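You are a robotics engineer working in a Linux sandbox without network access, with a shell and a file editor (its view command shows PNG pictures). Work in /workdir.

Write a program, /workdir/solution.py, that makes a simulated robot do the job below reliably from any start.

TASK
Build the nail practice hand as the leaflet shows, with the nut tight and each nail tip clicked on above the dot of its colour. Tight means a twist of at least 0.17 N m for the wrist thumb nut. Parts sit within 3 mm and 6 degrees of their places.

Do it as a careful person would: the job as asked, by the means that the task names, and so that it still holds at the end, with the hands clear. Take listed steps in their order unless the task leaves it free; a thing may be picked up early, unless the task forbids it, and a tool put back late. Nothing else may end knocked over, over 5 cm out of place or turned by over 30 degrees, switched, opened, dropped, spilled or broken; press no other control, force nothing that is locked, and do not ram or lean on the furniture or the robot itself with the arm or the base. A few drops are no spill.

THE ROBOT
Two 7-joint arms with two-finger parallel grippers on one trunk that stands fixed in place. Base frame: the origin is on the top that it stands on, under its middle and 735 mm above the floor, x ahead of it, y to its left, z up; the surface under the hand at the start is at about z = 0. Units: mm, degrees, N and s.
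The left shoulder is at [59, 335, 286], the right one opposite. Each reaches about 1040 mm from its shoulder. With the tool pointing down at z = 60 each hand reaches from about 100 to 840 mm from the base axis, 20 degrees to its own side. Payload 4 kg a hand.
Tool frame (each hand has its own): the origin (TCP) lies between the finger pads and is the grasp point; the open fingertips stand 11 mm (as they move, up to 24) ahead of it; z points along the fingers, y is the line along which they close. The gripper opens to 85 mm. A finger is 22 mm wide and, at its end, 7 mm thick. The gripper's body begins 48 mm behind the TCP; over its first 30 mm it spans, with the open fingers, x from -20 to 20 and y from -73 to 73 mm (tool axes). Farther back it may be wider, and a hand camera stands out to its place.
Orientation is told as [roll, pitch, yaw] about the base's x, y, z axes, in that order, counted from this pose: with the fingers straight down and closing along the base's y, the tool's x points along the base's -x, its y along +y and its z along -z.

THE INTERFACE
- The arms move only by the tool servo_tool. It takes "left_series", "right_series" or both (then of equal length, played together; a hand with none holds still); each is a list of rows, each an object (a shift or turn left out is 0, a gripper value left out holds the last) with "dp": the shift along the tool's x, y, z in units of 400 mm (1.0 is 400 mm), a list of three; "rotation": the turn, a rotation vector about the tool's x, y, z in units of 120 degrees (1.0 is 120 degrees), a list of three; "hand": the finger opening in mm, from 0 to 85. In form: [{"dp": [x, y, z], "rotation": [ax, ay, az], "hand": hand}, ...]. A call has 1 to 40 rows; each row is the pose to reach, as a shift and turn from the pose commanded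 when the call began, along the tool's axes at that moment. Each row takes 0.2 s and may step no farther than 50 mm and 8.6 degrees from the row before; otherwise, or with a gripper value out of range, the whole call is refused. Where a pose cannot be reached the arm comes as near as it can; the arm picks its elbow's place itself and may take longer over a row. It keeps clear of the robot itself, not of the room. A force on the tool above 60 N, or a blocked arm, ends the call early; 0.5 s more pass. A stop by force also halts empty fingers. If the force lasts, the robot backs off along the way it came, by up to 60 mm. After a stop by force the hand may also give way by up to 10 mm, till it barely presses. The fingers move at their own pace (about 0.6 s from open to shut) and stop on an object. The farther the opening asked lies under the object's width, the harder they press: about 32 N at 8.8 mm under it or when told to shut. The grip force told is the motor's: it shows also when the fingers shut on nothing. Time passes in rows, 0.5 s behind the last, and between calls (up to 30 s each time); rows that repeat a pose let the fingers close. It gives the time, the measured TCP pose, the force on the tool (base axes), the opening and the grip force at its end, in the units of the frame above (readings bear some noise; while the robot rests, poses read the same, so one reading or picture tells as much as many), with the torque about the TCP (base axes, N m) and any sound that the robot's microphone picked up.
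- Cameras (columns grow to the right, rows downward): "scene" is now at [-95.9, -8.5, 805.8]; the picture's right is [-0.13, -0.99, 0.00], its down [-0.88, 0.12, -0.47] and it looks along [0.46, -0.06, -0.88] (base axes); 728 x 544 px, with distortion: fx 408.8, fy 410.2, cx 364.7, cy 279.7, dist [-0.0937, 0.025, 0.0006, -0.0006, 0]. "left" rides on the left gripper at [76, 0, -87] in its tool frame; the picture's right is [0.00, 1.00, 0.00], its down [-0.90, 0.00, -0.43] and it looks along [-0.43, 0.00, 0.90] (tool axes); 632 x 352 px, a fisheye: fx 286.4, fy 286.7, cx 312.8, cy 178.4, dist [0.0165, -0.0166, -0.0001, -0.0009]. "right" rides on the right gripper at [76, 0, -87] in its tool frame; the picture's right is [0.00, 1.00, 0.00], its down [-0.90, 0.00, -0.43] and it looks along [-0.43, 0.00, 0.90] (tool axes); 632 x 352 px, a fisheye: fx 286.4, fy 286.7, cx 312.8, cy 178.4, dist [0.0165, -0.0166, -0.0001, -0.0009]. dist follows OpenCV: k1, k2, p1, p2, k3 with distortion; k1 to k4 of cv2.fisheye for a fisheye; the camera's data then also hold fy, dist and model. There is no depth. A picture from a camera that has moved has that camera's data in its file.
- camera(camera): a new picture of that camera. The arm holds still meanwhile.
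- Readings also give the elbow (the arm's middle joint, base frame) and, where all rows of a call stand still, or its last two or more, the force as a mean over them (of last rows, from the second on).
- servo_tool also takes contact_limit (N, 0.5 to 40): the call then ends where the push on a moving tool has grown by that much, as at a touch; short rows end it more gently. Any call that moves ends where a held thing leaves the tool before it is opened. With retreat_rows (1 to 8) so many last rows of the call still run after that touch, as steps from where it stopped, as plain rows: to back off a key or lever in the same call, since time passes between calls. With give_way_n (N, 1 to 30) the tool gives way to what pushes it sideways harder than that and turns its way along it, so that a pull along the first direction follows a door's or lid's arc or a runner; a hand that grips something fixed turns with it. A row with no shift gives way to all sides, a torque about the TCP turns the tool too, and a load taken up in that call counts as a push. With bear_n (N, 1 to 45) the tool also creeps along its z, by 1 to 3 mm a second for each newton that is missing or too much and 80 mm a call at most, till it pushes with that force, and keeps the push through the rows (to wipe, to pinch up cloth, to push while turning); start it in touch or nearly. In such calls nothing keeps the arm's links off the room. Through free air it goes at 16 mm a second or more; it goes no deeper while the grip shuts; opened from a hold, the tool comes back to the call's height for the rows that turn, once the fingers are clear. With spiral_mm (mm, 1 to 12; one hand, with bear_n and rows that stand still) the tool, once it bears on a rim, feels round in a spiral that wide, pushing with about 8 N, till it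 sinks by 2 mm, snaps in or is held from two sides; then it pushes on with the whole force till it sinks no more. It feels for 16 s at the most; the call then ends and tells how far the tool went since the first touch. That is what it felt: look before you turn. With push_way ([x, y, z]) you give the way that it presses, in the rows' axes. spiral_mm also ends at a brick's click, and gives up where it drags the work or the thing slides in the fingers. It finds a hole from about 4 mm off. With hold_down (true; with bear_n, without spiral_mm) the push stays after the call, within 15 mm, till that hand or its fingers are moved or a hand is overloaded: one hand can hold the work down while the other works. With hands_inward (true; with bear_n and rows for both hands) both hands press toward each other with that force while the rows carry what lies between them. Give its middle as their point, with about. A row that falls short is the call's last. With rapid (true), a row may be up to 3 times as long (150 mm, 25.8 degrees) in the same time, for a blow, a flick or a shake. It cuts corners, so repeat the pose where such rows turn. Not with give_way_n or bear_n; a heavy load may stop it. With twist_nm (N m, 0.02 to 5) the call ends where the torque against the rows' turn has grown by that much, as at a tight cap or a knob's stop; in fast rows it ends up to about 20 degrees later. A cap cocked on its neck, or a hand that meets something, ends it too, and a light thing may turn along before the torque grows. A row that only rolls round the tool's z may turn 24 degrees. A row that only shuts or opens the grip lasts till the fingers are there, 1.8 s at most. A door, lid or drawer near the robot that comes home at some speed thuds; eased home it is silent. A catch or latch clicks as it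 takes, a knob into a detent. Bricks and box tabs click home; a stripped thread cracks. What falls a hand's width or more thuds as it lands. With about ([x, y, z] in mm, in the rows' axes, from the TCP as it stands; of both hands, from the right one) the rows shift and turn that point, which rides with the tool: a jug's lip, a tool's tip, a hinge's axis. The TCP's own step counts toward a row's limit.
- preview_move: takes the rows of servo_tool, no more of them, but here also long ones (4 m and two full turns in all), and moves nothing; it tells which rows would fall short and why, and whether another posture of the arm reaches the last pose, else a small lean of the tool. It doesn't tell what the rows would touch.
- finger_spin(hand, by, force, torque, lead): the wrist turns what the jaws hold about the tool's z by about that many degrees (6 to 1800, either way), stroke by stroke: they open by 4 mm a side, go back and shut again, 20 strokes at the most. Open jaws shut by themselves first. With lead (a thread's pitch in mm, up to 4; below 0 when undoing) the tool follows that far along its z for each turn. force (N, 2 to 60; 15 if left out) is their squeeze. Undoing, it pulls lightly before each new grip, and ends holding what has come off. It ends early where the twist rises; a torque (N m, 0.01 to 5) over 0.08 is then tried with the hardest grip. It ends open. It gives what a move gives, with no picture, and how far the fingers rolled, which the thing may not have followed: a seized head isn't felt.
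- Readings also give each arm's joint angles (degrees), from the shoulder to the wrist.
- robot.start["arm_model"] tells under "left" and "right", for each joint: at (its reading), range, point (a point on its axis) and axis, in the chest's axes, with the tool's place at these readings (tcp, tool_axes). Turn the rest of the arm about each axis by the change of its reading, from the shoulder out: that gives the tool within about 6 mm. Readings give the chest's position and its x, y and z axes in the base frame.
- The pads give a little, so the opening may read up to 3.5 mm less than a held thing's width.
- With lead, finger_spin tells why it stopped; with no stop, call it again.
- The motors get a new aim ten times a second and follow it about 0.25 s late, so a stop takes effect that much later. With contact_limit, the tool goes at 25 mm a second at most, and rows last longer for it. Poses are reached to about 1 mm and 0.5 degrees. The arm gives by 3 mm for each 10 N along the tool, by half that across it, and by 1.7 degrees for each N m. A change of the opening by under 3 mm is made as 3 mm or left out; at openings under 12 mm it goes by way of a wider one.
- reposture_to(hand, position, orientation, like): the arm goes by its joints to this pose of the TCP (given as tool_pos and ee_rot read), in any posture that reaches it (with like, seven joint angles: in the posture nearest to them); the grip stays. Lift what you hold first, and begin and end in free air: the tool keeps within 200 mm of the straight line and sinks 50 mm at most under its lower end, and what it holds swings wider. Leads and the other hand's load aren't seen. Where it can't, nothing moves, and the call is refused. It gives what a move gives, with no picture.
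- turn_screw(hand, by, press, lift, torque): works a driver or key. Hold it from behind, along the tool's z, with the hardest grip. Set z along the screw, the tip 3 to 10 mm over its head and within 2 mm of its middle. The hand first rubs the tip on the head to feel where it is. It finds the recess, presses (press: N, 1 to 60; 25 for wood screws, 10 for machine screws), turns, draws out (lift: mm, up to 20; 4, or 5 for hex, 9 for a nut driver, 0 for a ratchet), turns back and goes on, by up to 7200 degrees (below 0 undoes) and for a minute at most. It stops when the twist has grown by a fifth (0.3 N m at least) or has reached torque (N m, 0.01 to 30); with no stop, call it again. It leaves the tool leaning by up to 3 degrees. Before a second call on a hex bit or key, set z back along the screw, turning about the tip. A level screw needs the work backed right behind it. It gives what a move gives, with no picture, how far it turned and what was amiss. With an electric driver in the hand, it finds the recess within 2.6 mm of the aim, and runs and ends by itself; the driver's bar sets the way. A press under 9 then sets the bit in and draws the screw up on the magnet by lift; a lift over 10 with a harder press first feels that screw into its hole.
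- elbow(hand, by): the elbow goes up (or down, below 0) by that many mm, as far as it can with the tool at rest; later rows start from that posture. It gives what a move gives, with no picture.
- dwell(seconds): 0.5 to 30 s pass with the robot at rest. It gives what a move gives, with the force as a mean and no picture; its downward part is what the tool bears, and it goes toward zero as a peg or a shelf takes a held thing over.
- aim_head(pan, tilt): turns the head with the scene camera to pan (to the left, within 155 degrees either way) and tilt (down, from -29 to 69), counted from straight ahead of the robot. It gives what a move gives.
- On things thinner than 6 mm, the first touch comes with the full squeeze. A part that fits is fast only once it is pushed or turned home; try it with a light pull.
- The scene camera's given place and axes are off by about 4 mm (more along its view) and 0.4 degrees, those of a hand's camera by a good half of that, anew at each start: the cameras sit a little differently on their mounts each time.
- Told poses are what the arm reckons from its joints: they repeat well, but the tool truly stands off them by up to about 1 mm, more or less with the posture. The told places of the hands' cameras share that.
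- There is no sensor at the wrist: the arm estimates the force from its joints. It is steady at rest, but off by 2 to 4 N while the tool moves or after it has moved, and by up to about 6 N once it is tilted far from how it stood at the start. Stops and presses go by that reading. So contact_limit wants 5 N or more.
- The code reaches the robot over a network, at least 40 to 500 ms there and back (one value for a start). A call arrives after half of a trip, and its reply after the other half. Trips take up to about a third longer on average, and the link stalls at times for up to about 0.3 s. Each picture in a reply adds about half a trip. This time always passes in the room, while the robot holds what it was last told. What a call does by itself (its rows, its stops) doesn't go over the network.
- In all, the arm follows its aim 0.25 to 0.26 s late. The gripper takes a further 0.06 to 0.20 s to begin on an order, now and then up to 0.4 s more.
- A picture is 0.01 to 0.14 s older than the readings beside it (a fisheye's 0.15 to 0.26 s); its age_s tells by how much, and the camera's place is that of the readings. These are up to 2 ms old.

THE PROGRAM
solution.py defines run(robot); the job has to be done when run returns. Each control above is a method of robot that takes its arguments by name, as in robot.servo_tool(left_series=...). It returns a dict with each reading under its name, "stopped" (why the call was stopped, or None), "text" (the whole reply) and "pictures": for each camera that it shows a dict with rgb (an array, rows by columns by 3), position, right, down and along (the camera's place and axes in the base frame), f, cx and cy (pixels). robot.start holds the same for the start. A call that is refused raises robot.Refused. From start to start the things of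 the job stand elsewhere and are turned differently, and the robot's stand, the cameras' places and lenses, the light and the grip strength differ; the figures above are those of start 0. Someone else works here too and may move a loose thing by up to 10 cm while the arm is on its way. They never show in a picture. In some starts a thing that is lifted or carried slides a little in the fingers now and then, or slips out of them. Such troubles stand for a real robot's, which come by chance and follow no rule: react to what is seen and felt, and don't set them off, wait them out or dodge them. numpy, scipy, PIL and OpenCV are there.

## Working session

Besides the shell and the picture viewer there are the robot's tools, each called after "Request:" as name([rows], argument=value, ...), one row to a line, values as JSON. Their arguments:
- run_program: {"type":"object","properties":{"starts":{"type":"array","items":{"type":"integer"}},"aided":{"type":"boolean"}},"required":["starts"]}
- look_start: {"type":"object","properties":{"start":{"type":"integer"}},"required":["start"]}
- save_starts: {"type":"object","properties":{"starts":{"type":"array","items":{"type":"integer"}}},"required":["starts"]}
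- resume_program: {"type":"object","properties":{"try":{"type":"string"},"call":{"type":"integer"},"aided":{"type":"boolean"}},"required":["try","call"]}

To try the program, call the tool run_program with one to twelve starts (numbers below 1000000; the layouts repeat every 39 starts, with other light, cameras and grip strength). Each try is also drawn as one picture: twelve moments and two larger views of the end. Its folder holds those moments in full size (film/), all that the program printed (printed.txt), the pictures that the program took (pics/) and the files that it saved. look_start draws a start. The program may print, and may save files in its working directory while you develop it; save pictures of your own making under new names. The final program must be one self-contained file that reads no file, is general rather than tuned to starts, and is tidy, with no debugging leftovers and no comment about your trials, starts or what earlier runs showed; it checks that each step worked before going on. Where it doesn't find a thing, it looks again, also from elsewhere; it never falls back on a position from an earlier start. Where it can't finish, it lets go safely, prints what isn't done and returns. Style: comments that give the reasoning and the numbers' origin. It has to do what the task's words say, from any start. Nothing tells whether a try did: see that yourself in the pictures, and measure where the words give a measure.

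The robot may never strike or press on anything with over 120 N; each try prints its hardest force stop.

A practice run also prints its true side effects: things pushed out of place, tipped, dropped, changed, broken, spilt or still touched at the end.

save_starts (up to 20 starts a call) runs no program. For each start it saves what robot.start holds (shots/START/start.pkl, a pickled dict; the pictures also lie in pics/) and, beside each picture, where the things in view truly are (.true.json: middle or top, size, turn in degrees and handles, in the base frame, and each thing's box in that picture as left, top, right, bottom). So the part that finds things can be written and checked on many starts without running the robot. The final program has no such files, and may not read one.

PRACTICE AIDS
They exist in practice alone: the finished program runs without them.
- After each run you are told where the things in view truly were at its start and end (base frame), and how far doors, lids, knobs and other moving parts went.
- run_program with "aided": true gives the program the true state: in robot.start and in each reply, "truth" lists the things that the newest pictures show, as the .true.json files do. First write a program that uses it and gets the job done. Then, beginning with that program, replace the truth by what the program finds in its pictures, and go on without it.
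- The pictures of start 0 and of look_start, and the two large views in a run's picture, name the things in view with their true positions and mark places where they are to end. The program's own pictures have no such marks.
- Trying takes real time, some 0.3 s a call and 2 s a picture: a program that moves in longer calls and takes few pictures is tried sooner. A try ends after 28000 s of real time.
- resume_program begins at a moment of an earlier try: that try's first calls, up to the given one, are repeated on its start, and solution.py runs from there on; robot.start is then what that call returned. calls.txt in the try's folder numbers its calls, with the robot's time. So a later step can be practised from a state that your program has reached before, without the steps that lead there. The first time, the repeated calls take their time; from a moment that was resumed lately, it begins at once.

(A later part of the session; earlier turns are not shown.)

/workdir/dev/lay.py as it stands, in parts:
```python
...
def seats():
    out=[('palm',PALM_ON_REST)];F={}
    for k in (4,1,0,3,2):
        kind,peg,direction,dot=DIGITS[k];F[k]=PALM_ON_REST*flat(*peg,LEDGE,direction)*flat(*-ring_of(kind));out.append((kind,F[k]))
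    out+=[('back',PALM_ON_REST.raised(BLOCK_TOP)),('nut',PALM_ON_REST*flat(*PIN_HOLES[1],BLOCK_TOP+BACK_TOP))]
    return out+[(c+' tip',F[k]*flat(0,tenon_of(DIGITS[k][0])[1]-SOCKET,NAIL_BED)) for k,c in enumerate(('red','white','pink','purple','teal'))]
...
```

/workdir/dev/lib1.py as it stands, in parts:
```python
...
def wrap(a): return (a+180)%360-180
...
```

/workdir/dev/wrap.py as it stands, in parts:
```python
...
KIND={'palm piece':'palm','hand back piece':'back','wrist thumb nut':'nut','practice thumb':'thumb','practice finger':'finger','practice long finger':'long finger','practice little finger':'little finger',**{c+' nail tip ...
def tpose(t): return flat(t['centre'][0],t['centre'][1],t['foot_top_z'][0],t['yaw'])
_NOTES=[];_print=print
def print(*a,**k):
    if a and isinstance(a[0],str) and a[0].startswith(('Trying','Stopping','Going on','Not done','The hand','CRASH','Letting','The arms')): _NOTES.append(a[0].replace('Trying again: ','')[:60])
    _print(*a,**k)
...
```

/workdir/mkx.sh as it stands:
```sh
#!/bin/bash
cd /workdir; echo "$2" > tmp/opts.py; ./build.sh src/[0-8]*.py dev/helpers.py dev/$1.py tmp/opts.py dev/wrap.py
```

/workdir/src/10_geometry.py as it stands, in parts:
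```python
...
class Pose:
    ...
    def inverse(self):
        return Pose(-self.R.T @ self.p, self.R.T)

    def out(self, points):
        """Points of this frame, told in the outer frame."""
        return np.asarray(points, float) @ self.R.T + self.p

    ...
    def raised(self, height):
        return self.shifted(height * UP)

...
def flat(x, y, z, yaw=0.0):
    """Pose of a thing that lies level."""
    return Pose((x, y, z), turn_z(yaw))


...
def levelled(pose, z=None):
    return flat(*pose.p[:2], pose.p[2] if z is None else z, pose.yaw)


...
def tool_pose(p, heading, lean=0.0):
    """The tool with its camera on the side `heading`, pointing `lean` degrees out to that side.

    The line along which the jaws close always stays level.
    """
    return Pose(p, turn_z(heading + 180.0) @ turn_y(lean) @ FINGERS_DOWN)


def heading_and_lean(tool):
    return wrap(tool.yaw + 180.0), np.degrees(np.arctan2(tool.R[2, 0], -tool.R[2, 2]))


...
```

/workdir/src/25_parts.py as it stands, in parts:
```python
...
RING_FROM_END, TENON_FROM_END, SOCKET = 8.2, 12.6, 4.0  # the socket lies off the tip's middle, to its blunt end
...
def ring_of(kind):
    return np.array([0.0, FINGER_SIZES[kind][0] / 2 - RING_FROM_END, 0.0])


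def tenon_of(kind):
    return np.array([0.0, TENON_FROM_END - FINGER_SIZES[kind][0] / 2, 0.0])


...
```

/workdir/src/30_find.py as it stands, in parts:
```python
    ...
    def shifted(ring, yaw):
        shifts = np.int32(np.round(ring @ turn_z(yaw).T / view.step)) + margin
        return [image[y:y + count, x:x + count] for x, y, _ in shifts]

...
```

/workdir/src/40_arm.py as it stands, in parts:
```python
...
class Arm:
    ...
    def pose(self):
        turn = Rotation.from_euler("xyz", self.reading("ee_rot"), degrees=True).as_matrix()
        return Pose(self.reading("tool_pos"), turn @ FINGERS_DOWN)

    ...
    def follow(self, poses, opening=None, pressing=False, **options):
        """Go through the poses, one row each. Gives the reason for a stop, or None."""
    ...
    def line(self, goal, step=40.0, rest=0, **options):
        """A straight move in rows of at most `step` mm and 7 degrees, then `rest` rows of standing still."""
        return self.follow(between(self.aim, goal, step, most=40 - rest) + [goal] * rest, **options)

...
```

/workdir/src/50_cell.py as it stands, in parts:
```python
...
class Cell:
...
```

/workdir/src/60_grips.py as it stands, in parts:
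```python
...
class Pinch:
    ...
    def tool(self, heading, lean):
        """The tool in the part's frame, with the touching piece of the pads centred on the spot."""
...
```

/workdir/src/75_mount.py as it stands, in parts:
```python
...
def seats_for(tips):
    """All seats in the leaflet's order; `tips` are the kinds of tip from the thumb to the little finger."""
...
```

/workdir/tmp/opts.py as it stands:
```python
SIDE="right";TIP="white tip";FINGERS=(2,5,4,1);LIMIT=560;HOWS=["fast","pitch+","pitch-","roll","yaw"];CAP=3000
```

```bash
cd /workdir; cat src/25_parts.py; cat dev/x5.py dev/verdict.py dev/entry.py dev/helpers.py
```

```text
# --------------------------------------------------------------------------
# The kit, as measured in calibrated pictures. Each frame has its origin under the part's middle;
# fingers and nail tips point along -y.
# --------------------------------------------------------------------------
SKIN, HOLE, WHITE = (1.07, -0.43, -0.43), (-0.3, -0.1, 0.0), (-0.4, 0.0, 0.7)
DARK, GREEN = (-0.1, -0.3, -0.1), (-0.6, 1.0, -0.4)

HAND_OUTLINE = np.array([
    (21.8, 52.9), (9.8, 59.0), (-14.1, 59.1), (-21.9, 57.3), (-29.8, 50.5), (-34.0, 41.8), (-38.6, 28.6),
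    (-46.0, 0.1), (-48.4, -24.8), (-48.3, -40.7), (-44.7, -46.5), (-40.0, -49.8), (-20.1, -55.8), (6.9, -59.2),
    (29.9, -54.5), (36.1, -48.3), (43.3, -28.3), (49.8, -2.0), (47.9, 9.0), (39.2, 26.6), (29.4, 42.5)])
BLOCK_OUTLINE = np.vstack([HAND_OUTLINE[:8], [(-48.6, -25.8), (26.9, -25.8), (26.9, 46.6)]])
PIN_HOLES = np.array([(-8.2, -6.8), (-4.2, 33.1)])  # in palm and back alike; the second takes the stud
LEDGE, BLOCK_TOP, BACK_TOP = 12.0, 24.0, 12.0  # the fingers lie on the palm's ledge, the back on its block
PEG_TOP, RING_TOP, NAIL_BED, TENON_TOP, FINGER_AXIS = 23.5, 10.0, 10.5, 12.0, 8.0
RING_FROM_END, TENON_FROM_END, SOCKET = 8.2, 12.6, 4.0  # the socket lies off the tip's middle, to its blunt end

FINGER_SIZES = {"thumb": (71.0, 21.7), "finger": (89.1, 17.6), "long finger": (103.1, 17.8),
                "little finger": (75.0, 15.4)}
# From the thumb to the little finger: kind, peg on the palm, direction, dot on the rest.
DIGITS = [("thumb", (38.7, 0.1), 55.9, (85.7, 6.8)), ("finger", (26.7, -44.9), 20.9, (46.7, -81.4)),
          ("long finger", (5.7, -48.9), 5.9, (4.6, -104.7)), ("finger", (-16.3, -45.9), -9.1, (-42.1, -87.1)),
          ("little finger", (-38.3, -38.8), -26.1, (-83.0, -59.6))]
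# Middle and spread of each colour's hue under all sorts of light; white has none.
HUES = {"red": (1.5, 7.5), "pink": (329.0, 25.0), "purple": (279.0, 25.0), "teal": (176.0, 20.0)}
TIPS = [f"{colour} tip" for colour in (*HUES, "white")]
LARGE = ["palm", "back"]
KIT = ["palm", *(kind for kind, *_ in DIGITS), "back", "nut", *TIPS]

REST_SIZE, REST_TOP, GUIDE_TOP, STUD_TOP = (196.0, 232.0), 14.0, 47.0, 62.0
PALM_ON_REST = flat(-11.7, 46.5, REST_TOP)
TRAY_SIZE, TRAY_FLOOR, TRAY_RIM = (280.0, 240.0), 4.0, 9.0

# The leaflet stands like an easel. Its print, in brightness 0 to 9, in squares of 20 mm from the top down:
LEAFLET_PRINT = """777777777777777999998 899757998778998799987 998999999999999999897 832369766897677986787
                   511268555785557866667 643487656887669866688 899978888999999988888 899757999999999856558
                   999999888996555525328 985799676673324635328 777887555875438622217 877778887999999622337"""
LEAFLET_FOOT, LEAFLET_SLOPE, LEAFLET_TOP = -96.0, 0.64, 265.0


def ring_of(kind):
    return np.array([0.0, FINGER_SIZES[kind][0] / 2 - RING_FROM_END, 0.0])


def tenon_of(kind):
    return np.array([0.0, TENON_FROM_END - FINGER_SIZES[kind][0] / 2, 0.0])


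def rolled(pose, angle):
    """A finger's or tip's pose after rolling about a line along it."""
    return pose * Pose(FINGER_AXIS * UP, turn_y(angle)) * flat(0, 0, -FINGER_AXIS)


def finger_shape(kind):
    length, width = FINGER_SIZES[kind]
    ring, tenon, end = ring_of(kind)[1], tenon_of(kind)[1], -length / 2

    def section(y, breadth, height):
        return [(side * across * breadth / 2, y, up * height) for side in (1, -1)
                for across, up in ((0.87, 0.0), (1.0, 0.57), (0.68, 0.85), (0.25, 1.0))]

    knuckles = ring - 12.5 - 0.15 * length, ring + 14.2 - 0.56 * length
    return [Solid(prism(circle(0, ring, 0, 9.2), 0, RING_TOP), SKIN),
            Solid(section(ring - 6, 12.3 + 0.16 * width, 10.3) + section(knuckles[0], width, 16.3)
                  + section(knuckles[1], 0.98 * width, 16.5) + section(end + 18, 0.91 * width, 11.3), SKIN),
            Solid(section(end + 18, 0.91 * width, 11.0) + section(end + 7, 0.86 * width, NAIL_BED)
                  + section(end + 2, 0.7 * width, 9.0) + section(end, 0.43 * width, 6.5), SKIN),
            *(Solid(circle(0, ring, z, 3.3), HOLE, 2.0) for z in (0, RING_TOP)),
            Solid(prism(oblong(0, tenon, 5.1, 8.1), TENON_TOP - 0.5, TENON_TOP), WHITE, 2.0)]


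def tip_shape(tint):
    """An egg, blunt toward the knuckle, with upright sides under a dome."""
    half = [(1.3, 12.2), (3.4, 11.5), (5.2, 9.65), (6.6, 6.1), (7.1, 1.0), (6.55, -4.05), (5.3, -8.1),
            (3.85, -10.65), (1.65, -12.2)]
    return [Solid([(side * x * across, y * along, z) for x, y in half for side in (1, -1) for across, along, z in
                   ((0.98, 0.98, 0.0), (1.0, 1.0, 4.8), (0.8, 0.88, 6.6), (0.3, 0.5, 8.0))], tint)]


def rest_shape():
    solids = [Solid(prism(oblong(0, 0, *REST_SIZE, 16), 0, REST_TOP), DARK, 0.5)]
    solids += [Solid(circle(*dot, REST_TOP, 5.0), OWN, 2.0) for *_, dot in DIGITS]
    for kind, _, direction, dot in DIGITS:  # a cradle with two cheeks lies 21 mm short of each dot
        cradle = prism(oblong(0, 21, FINGER_SIZES[kind][1] + 7, 14), REST_TOP, REST_TOP + LEDGE + 6)
        solids.append(Solid(flat(*dot, 0, direction).out(cradle)))
    return solids + [Solid(PALM_ON_REST.out(prism(circle(*hole, 0, 3.0, 8), 0, top - REST_TOP)))
                     for hole, top in zip(PIN_HOLES, (GUIDE_TOP, STUD_TOP))]


def rim_shape():
    width, length = TRAY_SIZE
    bars = [oblong(side * (width / 2 - 2.5), 0, 5, length - 12) for side in (1, -1)]
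    bars += [oblong(0, side * (length / 2 - 2.5), width - 12, 5) for side in (1, -1)]
    bars += [circle(a * (width / 2 - 8), b * (length / 2 - 8), 0, 6, 8) for a in (1, -1) for b in (1, -1)]
    return [Solid(prism(bar, 0, TRAY_RIM)) for bar in bars]


SHAPES = {
    "rest": rest_shape(),
    "rim": rim_shape(),
    "robot": [*(Solid(prism(circle(60, y, 0, 62, 12), 0, 330)) for y in (-330, 330)),  # the arms' posts and the mast
              Solid(prism(circle(0, 0, 0, 55, 12), 0, 62)), Solid(prism(oblong(10, 0, 140, 56), 60, 114))],
    **{kind: [Solid(prism(oblong(0, 0, *TRAY_SIZE, 12), 0, TRAY_RIM), tint)]
       for kind, tint in (("green tray", GREEN), ("grey tray", DARK))},
    "leaflet": [Solid([(x, y, z) for x in (-210, 210) for y, z in (
        (LEAFLET_FOOT, 0), (LEAFLET_FOOT + LEAFLET_SLOPE * LEAFLET_TOP, LEAFLET_TOP), (100, LEAFLET_TOP), (100, 0))])],
    "palm": [Solid(prism(HAND_OUTLINE, 0, LEDGE), SKIN), Solid(prism(BLOCK_OUTLINE, 0, BLOCK_TOP), SKIN),
             *(Solid(circle(*hole, BLOCK_TOP, 3.3), HOLE, 2.0) for hole in PIN_HOLES),
             *(Solid(np.vstack([prism(circle(*peg, 0, 2.85, 12), LEDGE, PEG_TOP - 1.5),
                                circle(*peg, PEG_TOP, 1.9, 12)]), WHITE) for _, peg, *_ in DIGITS)],
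    "back": [Solid(prism(HAND_OUTLINE, 0, BACK_TOP), SKIN),
             *(Solid(circle(*hole, BACK_TOP, 3.3), HOLE, 2.0) for hole in PIN_HOLES)],
    "stud": [Solid(np.vstack([circle(0, 0, 0, 3.5), circle(0, 0, 12.0, 2.6)]), HOLE)],  # where it stands out of the back
    "nut": [Solid(prism(circle(0, 0, 0, 12.2), 0, 14.0), DARK), Solid(circle(0, 0, 14.0, 3.15), HOLE, 2.0)],
    **{kind: finger_shape(kind) for kind in FINGER_SIZES},
    **{kind: tip_shape(ANY if kind == "white tip" else OWN) for kind in TIPS},
}


@dataclass(eq=False)
class Part:
    kind: str
    pose: Pose  # in the base frame; of a held part in the tool's
    score: float = 1.0  # how well it matched when it was last seen
    either_way: bool = True  # a nail tip's ends are nearly alike, so a closer look may turn it round
    askew: bool = False  # it has fallen, and doesn't lie flat on the ground as the kit's parts do
    roll: float = 0.0  # of a fallen finger or tip about its long axis; the pose leaves this out
    on_dome: bool = False  # a tip that lies upside down, which doesn't change its outline

    @property
    def overturned(self):
        return self.on_dome or abs(self.roll) > 45

    @property
    def on_side(self):
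        return 45 < abs(self.roll) < 135

    def lie_askew(self, pose):
        self.askew, self.roll = True, 0.0
        if self.kind in (*FINGER_SIZES, *TIPS):
            self.roll = np.degrees(np.arctan2(-pose.R[2, 0], pose.R[2, 2]))
        self.pose = rolled(pose, -self.roll)


@dataclass(eq=False)
class Seat:
    """A part's place on the hand."""
    kind: str
    pose: Pose  # in the rest's frame
    base: "Seat"  # the part that carries it; None for the rest's own pins
    focus: np.ndarray  # the points that have to be in sight for fitting it, in the part's frame
    depth: float  # how far pin or peg enter it
    fast: bool = False  # the part is on, and tight or clicked if it has to be


@functools.cache
def points_of(kind):
    return np.vstack([solid.points for solid in SHAPES[kind]])


@functools.cache
def footprint(kind):
    """Points round a part's outline, at a height that meets the rims and all other parts."""
    corners = points_of(kind)[:, :2]
    corners = corners[ConvexHull(corners).vertices]
    rim = np.vstack([np.linspace(a, b, int(np.linalg.norm(b - a) / 7) + 1, endpoint=False)
                     for a, b in zip(corners, np.roll(corners, -1, 0))])
    return np.c_[rim, np.full(len(rim), 4.5)]

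def run(robot):
    cell=Cell(robot);arm=cell.arms[SIDE=='right'];seats=seats_for(['red tip','white tip','pink tip','purple tip','teal tip'])
    T=lambda name:[t for t in REC.truth if KIND.get(t['name'],t['name'])==name]
    rest=levelled(tpose(T('practice hand rest')[0]),0);rng=np.random.default_rng();res=[];t0=_tm.time()
    z0=arm.pose.p[2];hows=list(rng.permutation(HOWS))
    def finger(k): return tpose(min(T(seats[k].kind),key=lambda t:np.linalg.norm(np.array(t['centre'][:2])-(rest*seats[k].pose).p[:2])))
    for k in FINGERS:
        kind=seats[k].kind
        def aim():
            want=finger(k)*flat(0,tenon_of(kind)[1]-SOCKET,0);tip=tpose(T(TIP)[0])
            g=levelled(want,0)*levelled(tip,0).inverse()*arm.pose
            return tool_pose((*g.p[:2],z0),heading_and_lean(g)[0],0)
        arm.line(arm.pose.raised(14));arm.line(aim().raised(14),rest=1);arm.line(aim(),rest=1)
        while _tm.time()-t0<LIMIT:
            how=hows[len(res)%len(hows)];f0=finger(k);tool=aim();rows=[];n=0
            pivot=Pose((*f0.out(tenon_of(kind))[:2],z0-30),f0.R)
            while True:
                off=rng.normal((0,-.3,0),(.55,.7,1e-9));turn,zs=ENTER[how];turn=np.array(turn,float)*(1,rng.choice([-1,1]),rng.choice([-1,1]))+(0,0,rng.normal(0,1))
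                at=lambda z,s=1:pivot*flat(0,0,0).nudged(np.r_[off+z*UP,s*turn])*pivot.inverse()*tool
                new=[at(-.5,.5),at(-.5)]+[at(-z) for z in zs]+[at(-.5)]
                if len(rows)+len(new)>39: break
                rows+=new;n+=1
            arm.follow(rows+[tool],pressing=True,rapid=True);f1=finger(k)
            ring=f0.R.T@(f1.out(ring_of(kind))-f0.out(ring_of(kind)));bad=bool(np.linalg.norm(ring[:2])>3)
            res.append((how,n,bad));tip=T(TIP)[0]
            print(k,how,n,'ring',ring,tip['foot_top_z'],tip['tilt'],arm.opening,'BAD'*int(bad),'SNAP'*cell.snaps)
            if bad or cell.snaps or arm.opening<12: break
        if cell.snaps or arm.opening<12 or _tm.time()-t0>LIMIT: break
    print(str({h:(sum(r[1] for r in res if r[0]==h),sum(r[0]==h and r[2] for r in res)) for h in HOWS}))
    _NOTES.append(str({h:(sum(r[1] for r in res if r[0]==h),sum(r[0]==h and r[2] for r in res)) for h in HOWS}))
NOW=(3.5,5.25,7,7,7)
ENTER={'now':((0,0,0),NOW),'fast':((0,0,0),(8,7)),'pitch+':((6,0,0),NOW),'pitch-':((-6,0,0),NOW),'roll':((0,5,0),NOW),'yaw':((0,0,5),NOW)}
# history of each built part's true error against its seat (in the rest's frame): prints where it is over the limits
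from lib import *
def errors(truth,seats):
    T=[t for t in truth if t['name']=='practice hand rest']
    if not T: return {}
    rest=levelled(tpose(T[0]),0);out={}
    for k,s in enumerate(seats):
        c=[t for t in truth if KIND.get(t['name'])==s.kind]
        if not c: continue
        want=rest*s.pose
        t=min(c,key=lambda t:np.linalg.norm(np.array(t['centre'][:2])-want.p[:2]))
        d=want.step_to(tpose(t))
        if np.linalg.norm(d[:2])<25: out[k]=np.r_[want.R[:2,:2].T@d[:2],d[2],0 if s.kind=='nut' else d[5]]
    return out
TIPORDER=['red tip','white tip','pink tip','purple tip','teal tip']
if __name__=='__main__':
  for pat in sys.argv[1:]:
    for d in sorted(glob.glob('/workdir/runs/'+pat)):
        if not os.path.exists(d+'/log.pkl'): continue
        L=pickle.load(open(d+'/log.pkl','rb'));seats=seats_for(TIPORDER);last={}
        for i,(n,k,r) in enumerate(L):
            if r.get('truth') and r.get('pictures'): last.update(errors(r['truth'],seats))
        bad={f'{k}:{seats[k].kind}':e.round(1).tolist() for k,e in last.items() if np.linalg.norm(e[:3])>2.2 or abs(e[3])>4.5 or e[2]>0.9}
        print(os.path.basename(d),len(last),bad)
from verdict import *
np.set_printoptions(precision=1,suppress=True,linewidth=200)
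seats=seats_for(TIPORDER);out=[]
for d in sorted(sum([glob.glob('/workdir/runs/'+p) for p in sys.argv[1:]],[])):
    if not os.path.exists(d+'/log.pkl'): continue
    L=pickle.load(open(d+'/log.pkl','rb'));prev={};pr=None
    for i,(n,kw,r) in enumerate(L):
        if not r.get('truth') or n!='servo_tool': continue
        e=errors(r['truth'],seats)
        for j in range(8,13):
            k=seats.index(seats[j].base)
            if all(x in y for x in (j,k) for y in (e,prev)) and 4<prev[j][2]<9 and e[j][2]<4 and np.linalg.norm(prev[k][:2])<3:
                ten=lambda f:f[:2]+(-tenon_of(seats[k].kind)[1]*np.radians(f[3]),0)
                ring=lambda f:f[:2]+(-ring_of(seats[k].kind)[1]*np.radians(f[3]),0)
                s='left' if 'left_series' in kw else 'right'
                rest=levelled(tpose([t for t in r['truth'] if t['name']=='practice hand rest'][0]),0);P=rest*seats[j].pose
                dF=(np.array(r[s+'_contact_force'])-pr[s+'_contact_force'])@P.R;dT=(np.array(r[s+'_tool_pos'])-pr[s+'_tool_pos'])@P.R
                out.append(dict(run=os.path.basename(d),i=i,k=k,mis=prev[j][:2]-ten(prev[k]),dyaw=wrap(prev[j][3]-prev[k][3]),z=e[j][2],ring=ring(e[k])-ring(prev[k]),ten=ten(e[k])-ten(prev[k]),tip=e[j][:2]-prev[j][:2],dF=dF,dT=dT,rows=len(kw[s+'_series']),depth=kw[s+'_series'][-1]['dp'][2]*400))
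        prev=e;pr=r
pickle.dump(out,open('/workdir/tmp/entry.pkl','wb'))
print(len(out),Counter(o['z'].round(1) for o in out))
for o in sorted(out,key=lambda o:-np.linalg.norm(o['ring']))[:16]: print(o['run'],o['i'],o['k'],'ring',o['ring'],'ten',o['ten'],'mis',o['mis'],round(o['dyaw']),'z',o['z'].round(1),'tip',o['tip'],'dF',o['dF'],'dT',o['dT'],round(o['depth'],1))
S=[o for o in out if o['z']<2]
for lo,hi in ((0,.6),(.6,1.1),(1.1,1.6),(1.6,2.1),(2.1,3),(3,9)):
    a=[o for o in S if lo<=np.linalg.norm(o['mis'])<hi];print(lo,hi,len(a),sum(np.linalg.norm(o['ring'])>3 for o in a),'unsunk',sum(lo<=np.linalg.norm(o['mis'])<hi and o['z']>2 for o in out))
print(np.mean([o['mis'] for o in S],0),np.std([o['mis'] for o in S],0))
def show(p): return f'{p.p.round(1)} yaw {p.yaw:.1f} tilt {p.tilt:.1f}'
def tru(kind,near):
    c=[t for t in REC.truth or [] if KIND.get(t['name'],t['name'])==kind]
    if not c: return ''
    t=min(c,key=lambda t:np.linalg.norm(np.array(t['centre'])-near));return f"T{[int(v) for v in t['centre'][:2]]} z{t['foot_top_z'][0]:.0f} yaw {t['yaw']:.0f} tilt {t['tilt']}"
```

```bash
cd /workdir; cat src/40_arm.py; grep -n "def pinches" -A48 src/60_grips.py; cat dev/wrap.py
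```

```text
# --------------------------------------------------------------------------
# The arms: reach, clearance and moves
# --------------------------------------------------------------------------
SIDES = {"left": 1, "right": -1}
SHOULDER = np.array([60.0, 330.0, 285.7])  # the left one; these lengths are those of arm_model
UPPER_ARM, FOREARM, WRIST_TO_TCP = 420.8, 314.3, 309.5
JOINT_RANGE = np.array([175, 126, 175, 145, 175, 117, 175])
# Shoulder to wrist: the elbow's stops allow 243 to 735 mm; the rest is room for corrections.
NEAREST, FARTHEST = 256.0, 724.0
SWIVELS = np.arange(-45.0, 61.0, 7.5)  # of the elbow round the shoulder-wrist line, outward from on top
CAMERA_ON_TOOL = np.array([76.0, 0.0, -87.0])
JAW_WIDTH, JAW_THICK, WIDE_OPEN = 22.0, 7.0, 85.0
SIDE_LIMIT = 790.0  # no part of an arm goes farther sideways: a wall may stand at the table's end
FURNITURE_TOP = 330.0  # a counter beside the table, with what stands on it
PARK_HEIGHT = 430.0
SWEEP_STEP = np.array([36.0, 4.0, 36.0, 7.0, 7.0, 7.0])  # about one row's worth of each number of `to_sweep`


def fingertip_reach(opening):
    """How far the fingertips stand ahead of the TCP (measured by touching the table)."""
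    return np.interp(opening, [0, 15, 25, 40, 60, 74, 85], [24.0, 24.0, 23.6, 22.3, 18.5, 14.6, 10.6])


@functools.cache
def jaw_points(opening):
    """Points all over the lower parts of both jaws."""
    tip = fingertip_reach(opening)
    return np.array([(x, side * (opening / 2 + depth * (JAW_THICK + 0.15 * up + 0.8 * max(up - 39, 0))), tip - up)
                     for x in np.linspace(-JAW_WIDTH / 2, JAW_WIDTH / 2, 7) for side in (1, -1)
                     for depth in (0, 0.5, 1) for up in (0, 4, 9, 15, 22, 30, 39, 48, 57)])


def gripper_balls(opening):
    """Balls (x, y, z, radius) that cover the two jaws behind their pads, the gripper, its cameras and the wrist."""
    y = opening / 2 + 10
    return np.array([(0, y, -15, 17), (0, -y, -15, 17), (0, 50, -58, 25), (0, -50, -58, 25),
                     (0, 46, -90, 24), (0, -46, -90, 24), (0, 0, -100, 42), (-38, 0, -140, 26),
                     (82, 0, -105, 27), (65, 25, -155, 35), (65, -25, -155, 35),
                     (0, 0, -170, 50), (0, 0, -235, 50), (0, 0, -300, 52)], float)


def shoulder_of(side):
    return SHOULDER * (1, SIDES[side], 1)


def wrist_of(tool):
    return tool.p - WRIST_TO_TCP * tool.R[:, 2]


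def spin_of(side, tool):
    """How far the hand's camera is turned from pointing away from the shoulder; mostly the last joint's doing."""
    return wrap(tool.yaw + 180 - bearing(wrist_of(tool) - shoulder_of(side)))


def balls_gap(first, second):
    return (cdist(first[:, :3], second[:, :3]) - first[:, 3:] - second[:, 3]).min()


def best_posture(side, tool):
    """(discomfort, joint angles, elbow) of the easiest posture for a tool pose, or None.

    The links' small sideways offsets are left out, which is good to a degree or two.
    """
    sign, shoulder, wrist = SIDES[side], shoulder_of(side), wrist_of(tool)
    span = np.linalg.norm(wrist - shoulder)
    if not NEAREST <= span <= FARTHEST:
        return None
    axis = (wrist - shoulder) / span
    along = (UPPER_ARM ** 2 - FOREARM ** 2 + span ** 2) / (2 * span)
    # An upper arm that passes the vertical leaves the shoulder's joints half a turn round.
    outward = np.degrees(np.arccos(axis[2]) - np.arccos(along / UPPER_ARM))
    if outward < 4:
        return None
    top = UP - axis[2] * axis
    top /= np.linalg.norm(top) + 1e-9
    swivel = np.radians(SWIVELS)[:, None]
    elbows = shoulder + along * axis + np.sqrt(UPPER_ARM ** 2 - along ** 2) * (
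        np.cos(swivel) * top + np.sin(swivel) * sign * np.cross(top, axis))
    # Each pair of joints points the next link; the later links are then told in that link's axes.
    links = np.stack([elbows - shoulder, wrist - elbows, np.tile(tool.R[:, 2], (len(elbows), 1)),
                      np.tile(-tool.R[:, 0], (len(elbows), 1))])
    joints = []
    for k in range(3):
        x, y, z = links[..., 0], links[..., 1], links[..., 2]
        swing, bend = np.arctan2(y[k], x[k]), np.arctan2(np.hypot(x[k], y[k]), z[k])
        if k == 2:  # a nearly straight wrist bends the other way rather than swing half round
            other_way = (np.abs(swing) > np.pi / 2) & (bend < np.radians(45))
            swing, bend = np.where(other_way, swing - np.sign(swing) * np.pi, swing), np.where(other_way, -bend, bend)
        x, y = np.cos(swing) * x + np.sin(swing) * y, np.cos(swing) * y - np.sin(swing) * x
        links = np.stack([np.cos(bend) * x - np.sin(bend) * z, y, np.cos(bend) * z + np.sin(bend) * x], -1)
        joints += [swing * (sign if k else -sign), bend]
    joints.append(sign * np.arctan2(links[3, :, 1], links[3, :, 0]))
    joints = np.degrees(joints).T
    room = JOINT_RANGE - np.abs(joints)
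    cost = (np.abs(SWIVELS - 12) / 15 + np.maximum(25 - room[:, [0, 2, 4, 6]], 0).sum(1) / 5
            + np.maximum(10 - room[:, 5], 0) / 2 + np.maximum(15 - np.abs(joints[:, 5]), 0) / 8)
    cost[room[:, [0, 1, 2, 4, 5, 6]].min(1) < 4] = np.inf
    cost[np.abs(sign * joints[:, 6] + spin_of(side, tool)) > 180] = np.inf  # wound up by more than half a turn
    k = np.argmin(cost)
    if np.isinf(cost[k]):
        return None
    strain = (max(span - 690, 0) + max(290 - span, 0)) / 10 + max(14 - outward, 0) / 4 + max(15 - joints[k, 5], 0) / 3
    return cost[k] + strain, joints[k], elbows[k]


def to_sweep(side, tool, joints):
    """A pose as the wrist's radius, bearing and height round the shoulder, and the hand's roll, pitch and spin.

    Straight lines in these numbers keep the wrist within reach, and the last joint off its stops:
    it can't turn right round, so it tells which whole turn the spin is counted in.
    """
    wrist = wrist_of(tool) - shoulder_of(side)
    roll, pitch, yaw = Rotation.from_matrix(tool.R @ FINGERS_DOWN).as_euler("xyz", degrees=True)
    spin = -SIDES[side] * joints[6]
    spin += wrap(yaw + 180 - bearing(wrist) - spin)
    return np.array([np.hypot(*wrist[:2]), bearing(wrist), wrist[2], roll, pitch, spin])


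def from_sweep(side, place):
    radius, direction, height, roll, pitch, spin = place
    axes = Rotation.from_euler("xyz", (roll, pitch, direction + spin - 180), degrees=True).as_matrix() @ FINGERS_DOWN
    return Pose(shoulder_of(side) + radius * toward(direction) + height * UP + WRIST_TO_TCP * axes[:, 2], axes)


def connect(first, last, is_free):
    """Places from the first to the last with free legs between them, or None.

    Where the straight way is blocked, paths grow at random from both ends till two of them meet.
    """
    chance, paths = np.random.default_rng(0), ([[first]], [[last]])
    head, tail = [first], [last]
    for k in range(1500):
        if is_free(head[-1], tail[0]):
            places = head + tail
            for place in places[1:-1]:  # cut the corners that can be cut
                at = next(i for i, each in enumerate(places) if each is place)
                if is_free(places[at - 1], places[at + 1]):
                    del places[at]
            return places
        own, others = paths[k % 2], paths[1 - k % 2]
        path = own[chance.integers(len(own))]
        place = path[-1] + SWEEP_STEP * (chance.normal(0, (2, 2, 2, 0.3, 1.5, 4)) + (0, 0, 1, 0, 0, 0))
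        if is_free(path[-1], place) if own is paths[0] else is_free(place, path[-1]):
            own.append(path + [place])
            nearest = min(others, key=lambda other: np.linalg.norm((other[-1] - place) / SWEEP_STEP))
            head, tail = (own[-1], nearest[::-1]) if own is paths[0] else (nearest, own[-1][::-1])
    return None


class Arm:
    """One arm.

    Rows count from the commanded pose, which is never told, and each move ends some 0.25 mm off it
    at random. So `aim` keeps a reckoning of it that leans on the readings only bit by bit.
    """

    def __init__(self, cell, side):
        self.cell, self.robot, self.side = cell, cell.robot, side
        self.aim = self.pose
        self.mount = np.zeros(6)  # the hand camera's true place and turn against the told ones
        self.glare = 0.0  # how much of its recent pictures was overexposed; from a third on, parts get hard to tell
        self.held, self.grip = None, 0.0
        self.setbacks = []  # tool axes with which something has gone wrong, so that a retry prefers others
        # High and out to its own side, it is clear of the other arm and of the head's view.
        place = shoulder_of(side) + 450 * toward(30 * SIDES[side])
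        self.parking = tool_pose((*place[:2], PARK_HEIGHT), -60 * SIDES[side])
        self.parked_bulk = self.bulk(self.parking, best_posture(side, self.parking)[2], WIDE_OPEN)

    def reading(self, name):
        return np.array(self.cell.readings[f"{self.side}_{name}"], float)

    @property
    def pose(self):
        turn = Rotation.from_euler("xyz", self.reading("ee_rot"), degrees=True).as_matrix()
        return Pose(self.reading("tool_pos"), turn @ FINGERS_DOWN)

    @property
    def force(self):
        return self.reading("contact_force")

    @property
    def opening(self):
        return float(self.reading("opening"))

    def bulk(self, tool, elbow, opening):
        """Balls (x, y, z, radius) that cover the hand and then the arm's two long links."""
        hand, wrist, shoulder = gripper_balls(opening), wrist_of(tool), shoulder_of(self.side)
        links = [wrist + (elbow - wrist) * k / 4 for k in (1, 2, 3, 4)]
        links += [elbow + (shoulder - elbow) * k / 5 for k in (1, 2, 3)]
        return np.c_[np.vstack([tool.out(hand[:, :3]), links]), np.r_[hand[:, 3], [60.0] * 3, [72.0] * 4]]

    def discomfort(self, tool, opening=WIDE_OPEN, margin=8.0, beside=None):
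        """How awkward a pose is; infinite where it is out of reach, or too near a thing or the other arm.

        That arm is taken to be parked, unless `beside` gives its bulk.
        """
        posture = best_posture(self.side, tool)
        if posture is None:
            return np.inf
        balls, shoulder = self.bulk(tool, posture[2], opening), shoulder_of(self.side)
        hand, body = balls[:-7], balls[2:]
        gap = min((self.cell.distance_to_room(balls[:, :3], self.side) - balls[:, 3]).min(),
                  (self.cell.distance_to_work(body[:, :3]) - body[:, 3]).min(),
                  (post_distance(hand[:, :3], shoulder[:2], 52.0, shoulder[2] + 50) - hand[:, 3]).min(),
                  balls_gap(balls, self.cell.other_than(self).parked_bulk if beside is None else beside))
        if gap < margin:
            return np.inf
        setbacks = sum(np.abs(tool.R - axes).max() < 0.1 for axes in self.setbacks)
        return posture[0] + max(30 - gap, 0) / 10 + 6 * setbacks + 25 * max(self.glare - 0.33, 0)

    def rows(self, poses, opening=None):
        steps = [self.aim.inverse() * pose for pose in poses]
        return [{"dp": list(step.p / 400.0), **({} if opening is None else {"hand": float(opening)}),
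                 "rotation": list(Rotation.from_matrix(step.R).as_rotvec(degrees=True) / 120.0)} for step in steps]

    def follow(self, poses, opening=None, pressing=False, **options):
        """Go through the poses, one row each. Gives the reason for a stop, or None."""
        stopped = self.cell.call("servo_tool", **{f"{self.side}_series": self.rows(poses, opening)}, **options)["stopped"]
        off = poses[-1].step_to(self.pose)
        if stopped:
            self.aim = self.pose
        elif pressing:  # the arm gives way, so the reading says nothing of the aim
            self.aim = poses[-1]
        else:
            fell_short = np.linalg.norm(off[:3]) > 2.5 or np.linalg.norm(off[3:]) > 1.5
            self.aim = poses[-1].nudged(off if fell_short else 0.35 * off)
        if self.held and (self.opening < self.grip - 3 or "left the tool" in (stopped or "")):
            kind, self.held = self.held.kind, None
            self.cell.last_seen[kind] = self.pose.p
            self.cell.astray.add(kind)
            raise Trouble(f"the {kind} has slipped out of the jaws")
        return stopped

    def line(self, goal, step=40.0, rest=0, **options):
        """A straight move in rows of at most `step` mm and 7 degrees, then `rest` rows of standing still."""
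        return self.follow(between(self.aim, goal, step, most=40 - rest) + [goal] * rest, **options)

    def command(self, name, **arguments):
        """Any other control that moves this arm."""
        reply = self.cell.call(name, hand=self.side, **arguments)
        self.aim = self.pose
        return reply

    def set_jaws(self, opening):
        if abs(self.opening - opening) > 1.5:
            self.follow([self.aim] * 3, opening=opening, pressing=True)

    def front(self, tool, *openings):
        """Points of the jaws and of what they hold."""
        points = [jaw_points(opening) for opening in openings]
        points += [self.held.pose.out(points_of(self.held.kind))] if self.held else []
        return tool.out(np.vstack(points))

    def lowest(self, tool, *openings):
        return self.front(tool, *openings)[:, 2].min()

    def route(self, goal, opening):
        """Rows that lead to the goal clear of everything; None if there are none."""
        start, posture, other = self.aim, best_posture(self.side, goal), self.cell.other_than(self)
        if posture is None:
            return None
        beside = None if other.is_parked else other.bulk(other.pose, other.reading("elbow"), other.opening)

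        def leg(first, last):
            if abs(last[5]) > max(abs(first[5]), 185):
                return None
            poses = []
            for place in np.linspace(first, last, int(np.linalg.norm((last - first) / SWEEP_STEP)) + 2):
                pose = from_sweep(self.side, place)
                pose = pose.raised(max(self.cell.passing_height(pose.p) - self.lowest(pose, opening, self.opening), 0))
                # The ends may be tight, but in between there is room for the arm's cutting of corners.
                margin = min(3 + 0.15 * min(np.linalg.norm(pose.p - end.p) for end in (start, goal)), 20)
                if poses and (self.cell.distance_to_leaflet(self.front(pose, opening)).min() < 1.6 * margin
                              or np.isinf(self.discomfort(pose, opening, margin, beside))):
                    return None
                poses.append(pose)
            return poses

        places = connect(to_sweep(self.side, start, self.reading("joint angles")), to_sweep(self.side, goal, posture[1]), leg)
        if places is None:
            return None
        corners = [start, *itertools.chain(*(leg(a, b) for a, b in zip(places, places[1:]))), goal]
        return [row for a, b in zip(corners, corners[1:]) for row in between(a, b, 42.0, 8.0)]

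    def travel(self, goal, opening=None):
        """Go anywhere. Gives whether the arm got there."""
        rows = self.route(goal, self.opening if opening is None else opening)
        if rows is None: print("NO ROUTE", self.side, self.pose.p, heading_and_lean(self.pose), goal.p, heading_and_lean(goal))  # DEV
        if rows is None:
            return False
        while rows:  # in pieces, so that neither the hand nor the elbow strays far from the route
            count = next((max(k, 4) for k, row in enumerate(rows[:16]) if self.is_stretched(row)), 16)
            piece, rows = rows[:count], rows[count:]
            stopped = self.follow(piece, opening=opening)
            if stopped:
                raise Trouble(f"the {self.side} arm was stopped on its way: {stopped}")
            if np.linalg.norm(self.pose.p - piece[-1].p) > 15:
                print("STRAYED", self.side, self.pose.p, piece[-1].p, self.reading("joint angles"))  # DEV
                return False
            self.raise_elbow()
        self.line(goal, rest=1)
        off = self.pose.step_to(goal)
        return np.linalg.norm(off[:3]) < 5 and np.linalg.norm(off[3:]) < 3

    def is_stretched(self, tool):
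        """Reaching so far, the elbow lies low over the leaflet, and it swings most as the hand turns."""
        wrist = wrist_of(tool)
        return np.linalg.norm(wrist - shoulder_of(self.side)) > 620 and wrist[2] < 520

    @property
    def is_twisted(self):
        """A wrist that passes near the straight may end bent the other way, and then its joints soon run out."""
        return self.reading("joint angles")[5] < -45

    def raise_elbow(self):
        """The elbow drifts round the shoulder-wrist line as the hand turns; bring it back on top."""
        shoulder = shoulder_of(self.side)
        axis = wrist_of(self.pose) - shoulder
        axis /= np.linalg.norm(axis)
        out = self.reading("elbow") - shoulder
        out -= (out @ axis) * axis
        highest = np.linalg.norm(out) * np.hypot(axis[0], axis[1])
        swivel, sag = (30, 10) if self.is_stretched(self.pose) else (50, 40)
        if out[2] < np.cos(np.radians(swivel)) * highest and highest - out[2] > sag:
            print("elbow", self.side, self.reading("joint angles"))  # DEV
            self.command("elbow", by=0.97 * highest - out[2])
            print("  ->", self.reading("joint angles"))  # DEV

    @property
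    def is_parked(self):
        return np.linalg.norm(self.pose.p - self.parking.p) < 20

    def rise(self):
        self.line(self.pose.raised(max(PARK_HEIGHT - self.pose.p[2], 0)))

    def park(self):
        """Stand aside, with the joints unwound."""
        if not self.is_parked and not any(self.travel(self.parking) for _ in range(2)):
            last = self.reading("joint angles")[6]
            if abs(last) > 160:  # at its stop the last joint would end any move
                self.line(self.pose.raised(40) * flat(0, 0, 0, -45 * SIDES[self.side] * np.sign(last)))
            self.rise()
        joints = best_posture(self.side, self.parking)[1]
        angles = Rotation.from_matrix(self.parking.R @ FINGERS_DOWN).as_euler("xyz", degrees=True)
        for _ in range(3):  # the robot's own search for a way doesn't always succeed
            unwound = self.is_parked and np.abs(self.reading("joint angles") - joints).max() < 120
            # A move by the joints isn't checked against the room and may dip by 50 mm, so only up high.
            if unwound or self.pose.p[2] < FURNITURE_TOP + 50:
                break
            print("REPOSTURE", self.side, self.pose.p, self.reading("joint angles"))  # DEV
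            with contextlib.suppress(Trouble):
                self.command("reposture_to", position=list(self.parking.p), orientation=list(angles), like=list(joints))
        if not self.is_parked:
            raise Trouble(f"the {self.side} arm finds no way out")
68:def pinches(cell, kind):
69-    """The nut is spun about the tool's own axis, and a tip pushed straight home: a leaning hold won't mount them."""
70-    most, dislike = (0, 0.2) if kind == "nut" else (20, 0.4) if kind in TIPS else (90, 0.2)
71-    return [Hold(arm, pinch.tool(heading, lean), pinch.width, pinch.cost + dislike * abs(lean), abs(lean) <= most)
72-            for pinch in PINCHES[kind] for heading in (90, -90) for lean in LEANS if abs(lean) <= pinch.lean
73-            for arm in cell.arms]
74-
75-
76-def turning_pinches(cell, part):
77-    """Holds on an overturned finger or tip, leaning as far as the gripper's bulk allows."""
78-    pinch, ways = replace(PINCHES[part.kind][0], high=points_of(part.kind)[:, 2].max()), [(90, 65), (-90, 65)]
79-    if part.on_side and part.kind in FINGER_SIZES:  # taken by the very end, it can fall clear of the lower jaw
80-        spot = 3 * -np.sign(part.roll), FINGER_SIZES[part.kind][0] / 2
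81-        pinch, ways = replace(pinch, spot=spot, width=RING_TOP), [(-90, 45), (-90, 65)]
82-    return [Hold(arm, pinch.tool(*way), pinch.width, 0.0) for way in ways for arm in cell.arms]
83-
84-
85-def presses(cell, kind):
86-    spot, opening, most = PRESSES[kind]
87-    holds = []
88-    for heading, lean in itertools.product(range(0, 360, 15), [lean for lean in LEANS if abs(lean) <= most]):
89-        tool = tool_pose((0, 0, 0), heading, lean)
90-        jaws = tool.out(jaw_points(opening))
91-        touch = jaws[jaws[:, 2] < jaws[:, 2].min() + 0.1].mean(0)
92-        holds += [Hold(arm, tool.shifted(spot - touch), opening, abs(lean) / 5) for arm in cell.arms]
93-    return holds
94-
95-
96-def clamps(arm, direction, offset):
97-    """Holds on one edge of the back: both jaws of a hand touch it with their sides, like a V block."""
98-    sides, out = ConvexHull(HAND_OUTLINE).equations, toward(direction)
99-    ahead = sides[sides[:, :2] @ out[:2] > 1e-6]
100-    starts = [(0, -3, 0) + (offset + way * (CLAMP_OPENING + JAW_THICK) / 2) * toward(direction + 90) for way in (-1, 1)]
101-    ends = np.array([p - out * np.max((ahead[:, :2] @ p[:2] + ahead[:, 2]) / (ahead[:, :2] @ out[:2])) for p in starts])
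102-    normal, holds = bearing(ends[1] - ends[0]) - 90, []
103-    for (lean, roll), camera_in in itertools.product(CLAMP_SLANTS, (True, False)):
104-        tool = tool_pose((0, 0, 0), normal + 180, lean) if camera_in else tool_pose((0, 0, 0), normal, -lean)
105-        tool = tool.nudged(np.r_[0, 0, 0, roll * toward(normal)])
106-        jaws = tool.out(jaw_points(CLAMP_OPENING))
107-        touch = tool.out((-JAW_WIDTH / 2 * (-1) ** camera_in, 0, fingertip_reach(CLAMP_OPENING)))
108-        shift = (ends.mean(0) - touch) * (1, 1, 0) + (1.0 - jaws[:, 2].min()) * UP
109-        holds.append(Hold(arm, tool.shifted(shift), CLAMP_OPENING, lean / 10 + abs(roll) / 4, camera_in))
110-    return holds
111-
112-
113-def jaw_gap(cell, part, tool, width, play):
114-    """Between other things and the jaws, from `play` wider than their hold to closed on it."""
115-    points = tool.out(np.vstack([jaw_points(min(width + play, WIDE_OPEN)), jaw_points(width)]))
116-    balls, below = gripper_balls(width)[2:], np.vstack([circle(0, 0, -0.8, 0.6, 6), -UP])


# ---- dev wrapper: records every call ----
import pickle as _pk, time as _tm, traceback as _tb
KIND={'palm piece':'palm','hand back piece':'back','wrist thumb nut':'nut','practice thumb':'thumb','practice finger':'finger','practice long finger':'long finger','practice little finger':'little finger',**{c+' nail tip':c+' tip' for c in('red','pink','purple','teal','white')}}
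def tpose(t): return flat(t['centre'][0],t['centre'][1],t['foot_top_z'][0],t['yaw'])
_NOTES=[];_print=print
def print(*a,**k):
    if a and isinstance(a[0],str) and a[0].startswith(('Trying','Stopping','Going on','Not done','The hand','CRASH','Letting','The arms')): _NOTES.append(a[0].replace('Trying again: ','')[:60])
    _print(*a,**k)
class _Rec:
    def __init__(s,robot):
        s.r=robot;s.start=robot.start;s.Refused=robot.Refused;s.log=[];s.truth=robot.start.get('truth');s.keep('start',{},robot.start)
    def keep(s,name,kw,r):
        r=dict(r)
        if r.get('pictures'): r['pictures']={c:{**{k:v for k,v in P.items() if k!='rgb'},'png':cv2.imencode('.jpg',P['rgb'],[cv2.IMWRITE_JPEG_QUALITY,globals().get('QUALITY',98),cv2.IMWRITE_JPEG_SAMPLING_FACTOR,cv2.IMWRITE_JPEG_SAMPLING_FACTOR_444])[1]} for c,P in r['pictures'].items()}
        if r.get('truth'): s.truth=r['truth']
        s.log.append((name,kw,r))
    def __getattr__(s,name):
        def f(**kw):
            if len(s.log)>globals().get('CAP',1300): raise KeyboardInterrupt("dev cap")
            try: r=getattr(s.r,name)(**kw)
            except s.Refused as e:
                s.log.append((name,kw,{'refused':str(e)}));print('REFUSED',name,e);raise
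            s.keep(name,kw,r)
            extra=[l for l in r['text'].split('\n') if not l.startswith(('t:','left_','right_','chest','head pan','truth','left joints allow','right joints allow')) and 'stops so far' not in l and 'hardest press' not in l]
            if extra and name!='camera': print(f'  [{len(s.log)-1}]',name,' / '.join(extra)[:400])
            return r
        return f
_run=run
def run(robot):
    global REC
    REC=rec=_Rec(robot);t0=_tm.time();np.set_printoptions(precision=1,suppress=True,linewidth=160)
    try: _run(rec)
    except BaseException: print(_tb.format_exc()[-600:])
    finally:
        print('.'+' '*2600+'.');print(' | '.join(_NOTES)[-500:])
        print('calls',len(rec.log),'real',round(_tm.time()-t0),'cpu',round(_tm.process_time()),'t',[r['t'] for _,_,r in rec.log if 't' in r][-1]);_pk.dump(rec.log,open('log.pkl','wb'))
```

```bash
cd /workdir; sed -n 1,67p src/60_grips.py; cat > dev/x6.py <<'EOF'

def run(robot):
    cell=Cell(robot);arm=cell.arms[SIDE=='right'];seats=seats_for(['red tip','white tip','pink tip','purple tip','teal tip'])
    T=lambda name:[t for t in REC.truth if KIND.get(t['name'],t['name'])==name]
    rest=levelled(tpose(T('practice hand rest')[0]),0);rng=np.random.default_rng();res=[];t0=_tm.time()
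    z0=arm.pose.p[2];grip=arm.opening
    def finger(k): return tpose(min(T(seats[k].kind),key=lambda t:np.linalg.norm(np.array(t['centre'][:2])-(rest*seats[k].pose).p[:2])))
    def st():
        t=T(TIP)[0];return f"z{t['foot_top_z'][0]:.0f} t{t['tilt']:.0f} y{wrap(t['yaw']-finger(k).yaw):.0f}"
    for k in FINGERS:
        kind=seats[k].kind
        def aim():
            want=finger(k)*flat(0,tenon_of(kind)[1]-SOCKET,0);tip=tpose(T(TIP)[0])
            g=levelled(want,0)*levelled(tip,0).inverse()*arm.pose
            return tool_pose((*g.p[:2],z0),heading_and_lean(g)[0],0)
        arm.line(arm.pose.raised(14));arm.line(aim().raised(14),rest=1);arm.line(aim(),rest=1)
        while _tm.time()-t0<LIMIT:
            f0=finger(k);tool=aim();X,Y=f0.R[:,0],f0.R[:,1]
            miss=tool.shifted(5*Y)
            arm.follow([miss,miss,miss.raised(-2),miss.raised(-4)]+[miss.raised(-5.5)]*3,pressing=True);top=arm.pose.p[2];s=[f'top{top-z0:.1f}']
            off=np.array([rng.choice([-1,1])*rng.uniform(*XR),rng.normal(*YR)]);at=levelled(tool,top) if 0 else tool.shifted(off[0]*X+off[1]*Y).raised(top-z0)
            arm.follow([miss,at.raised(3),at.raised(3)]+[at.raised(GAP)]*3,pressing=True);s.append(f'at{arm.pose.p[2]-top:.1f}')
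            at=at.raised(GAP)
            arm.follow([at]*2,opening=grip+PLAY,pressing=True);s.append(f'open {arm.opening:.1f} '+st())
            arm.follow([at.shifted(w*X) for w in WIG],pressing=True);s.append('wig '+st())
            sunk=T(TIP)[0]['tilt']<3
            low=at.raised(-1.7-GAP)
            arm.follow([low]*2,pressing=True);arm.follow([low]*2,opening=0,pressing=True);s.append(f'shut {arm.opening:.1f} '+st())
            arm.follow([low.raised(2),tool,tool],pressing=True);s.append('up '+st())
            f1=finger(k);ring=f0.R.T@(f1.out(ring_of(kind))-f0.out(ring_of(kind)));bad=bool(np.linalg.norm(ring[:2])>3)
            res.append((sunk,bad));print(k,off,' | '.join(s),'BAD'*int(bad),'SNAP'*cell.snaps)
            if bad or cell.snaps or arm.opening<12 or T(TIP)[0]['tilt']>8: break
        if cell.snaps or arm.opening<12 or _tm.time()-t0>LIMIT or T(TIP)[0]['tilt']>8: break
    _NOTES.append(f'{len(res)} trials, sunk {sum(r[0] for r in res)}, bad {sum(r[1] for r in res)}')
EOF
./mkx.sh x6 'SIDE="right";TIP="white tip";FINGERS=(2,5,4,1);LIMIT=300;CAP=3000;XR=(0.3,1.3);YR=(0,0.5);GAP=0.4;PLAY=4;WIG=(2.8,2.8,0,-2.8,-2.8,0,0)'
```

```text
# --------------------------------------------------------------------------
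# Ways to hold the parts: pinched, pressed from above to slide them, or clamped between both hands
# --------------------------------------------------------------------------
@dataclass(eq=False)
class Hold:
    arm: Arm
    tool: Pose  # in the part's frame
    width: float  # between the jaws
    cost: float
    mounts: bool = True  # else it is good only for setting the part down elsewhere

    def winds_up(self, pose):
        """Whether the last joint is near its stop with the part at this pose; it can't turn on past it."""
        return abs(spin_of(self.arm.side, pose * self.tool)) > 155


@dataclass
class Pinch:
    spot: tuple  # between the jaws, in the part's frame
    across: float  # direction in which the jaws close
    width: float
    low: float  # the jaws touch from this height over the part's underside ...
    high: float  # ... up to this one
    lean: float  # the most that the tool may lean
    cost: float = 0.0

    def tool(self, heading, lean):
        """The tool in the part's frame, with the touching piece of the pads centred on the spot."""
        tool = tool_pose((0, 0, 0), self.across + heading, lean)
        pad = tool.out([(x, 0, fingertip_reach(self.width) - z) for x in range(-11, 12, 2) for z in range(0, 30, 2)])
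        rise = self.low - pad[:, 2].min()
        middle = pad[pad[:, 2] + rise <= self.high].mean(0)
        return tool.shifted((self.spot[0] - middle[0], self.spot[1] - middle[1], rise))


def waist_of(kind):
    """Where a finger is highest and has room for the jaws: between the palm and the cradle."""
    return 0.0, ring_of(kind)[1] - 0.45 * FINGER_SIZES[kind][0]


# The higher pinches clear a tray's rim. The back has none: it is wider than the jaws open,
# and they squeeze it out where it tapers.
PINCHES = {
    "palm": [Pinch((-10.4, -16.0), 0, 75.5, LEDGE + 2, BLOCK_TOP, 30)],  # the block, in front of the thumb's peg
    "back": [],
    "nut": [Pinch((0, 0), across, 24.5, low, 14.0, 60, low - 3) for across in range(0, 180, 30) for low in (3.0, 6.5)],
    **{kind: [Pinch(waist_of(kind), 0, width, 3.0, 13.0, 40), Pinch(waist_of(kind), 0, width, 6.5, 13.0, 20, 4)]
       for kind, (_, width) in FINGER_SIZES.items()},
    **{kind: [Pinch((0, 1.0), 0, 14.3, 0.7, 5.0, 40)] for kind in TIPS},
}
# Spot on the top, opening of the jaws (wide apart they also turn the part), most lean.
PRESSES = {
    "palm": ((-8, 14, BLOCK_TOP), 56.0, 60), "back": ((0, -3, BACK_TOP), 70.0, 60), "nut": ((0, 0, 14.0), 0.0, 60),
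    **{kind: ((*waist_of(kind), 16.0), 0.0, 40) for kind in FINGER_SIZES},
    **{kind: ((0, 0, 8.0), 0.0, 40) for kind in TIPS},
}
# Direction, and offset from the middle, of the lines along which the back has opposite sides within 10 degrees.
CLAMP_LINES = [(0, 0), (170, 0), (160, 0), (110, -3), (100, 0), (90, 3), (80, 6), (70, 8), (60, 12)]
CLAMP_OPENING, CLAMP_PLAY = 16.0, 7.0
# (lean toward the back, roll along its edge): with more, a jaw's corner would ride over the 12 mm edge.
CLAMP_SLANTS = [(lean, side * roll) for lean, rolls in ((0, (8, 14, 20)), (5, (14,)), (10, (8,)), (15, (4,)))
                for roll in rolls for side in (1, -1)] + [(0, 0), (10, 0), (20, 0)]
LEANS = (0, 10, -10, 20, -20, 30, -30, 40, 50, 58)


2799 solution.py
```

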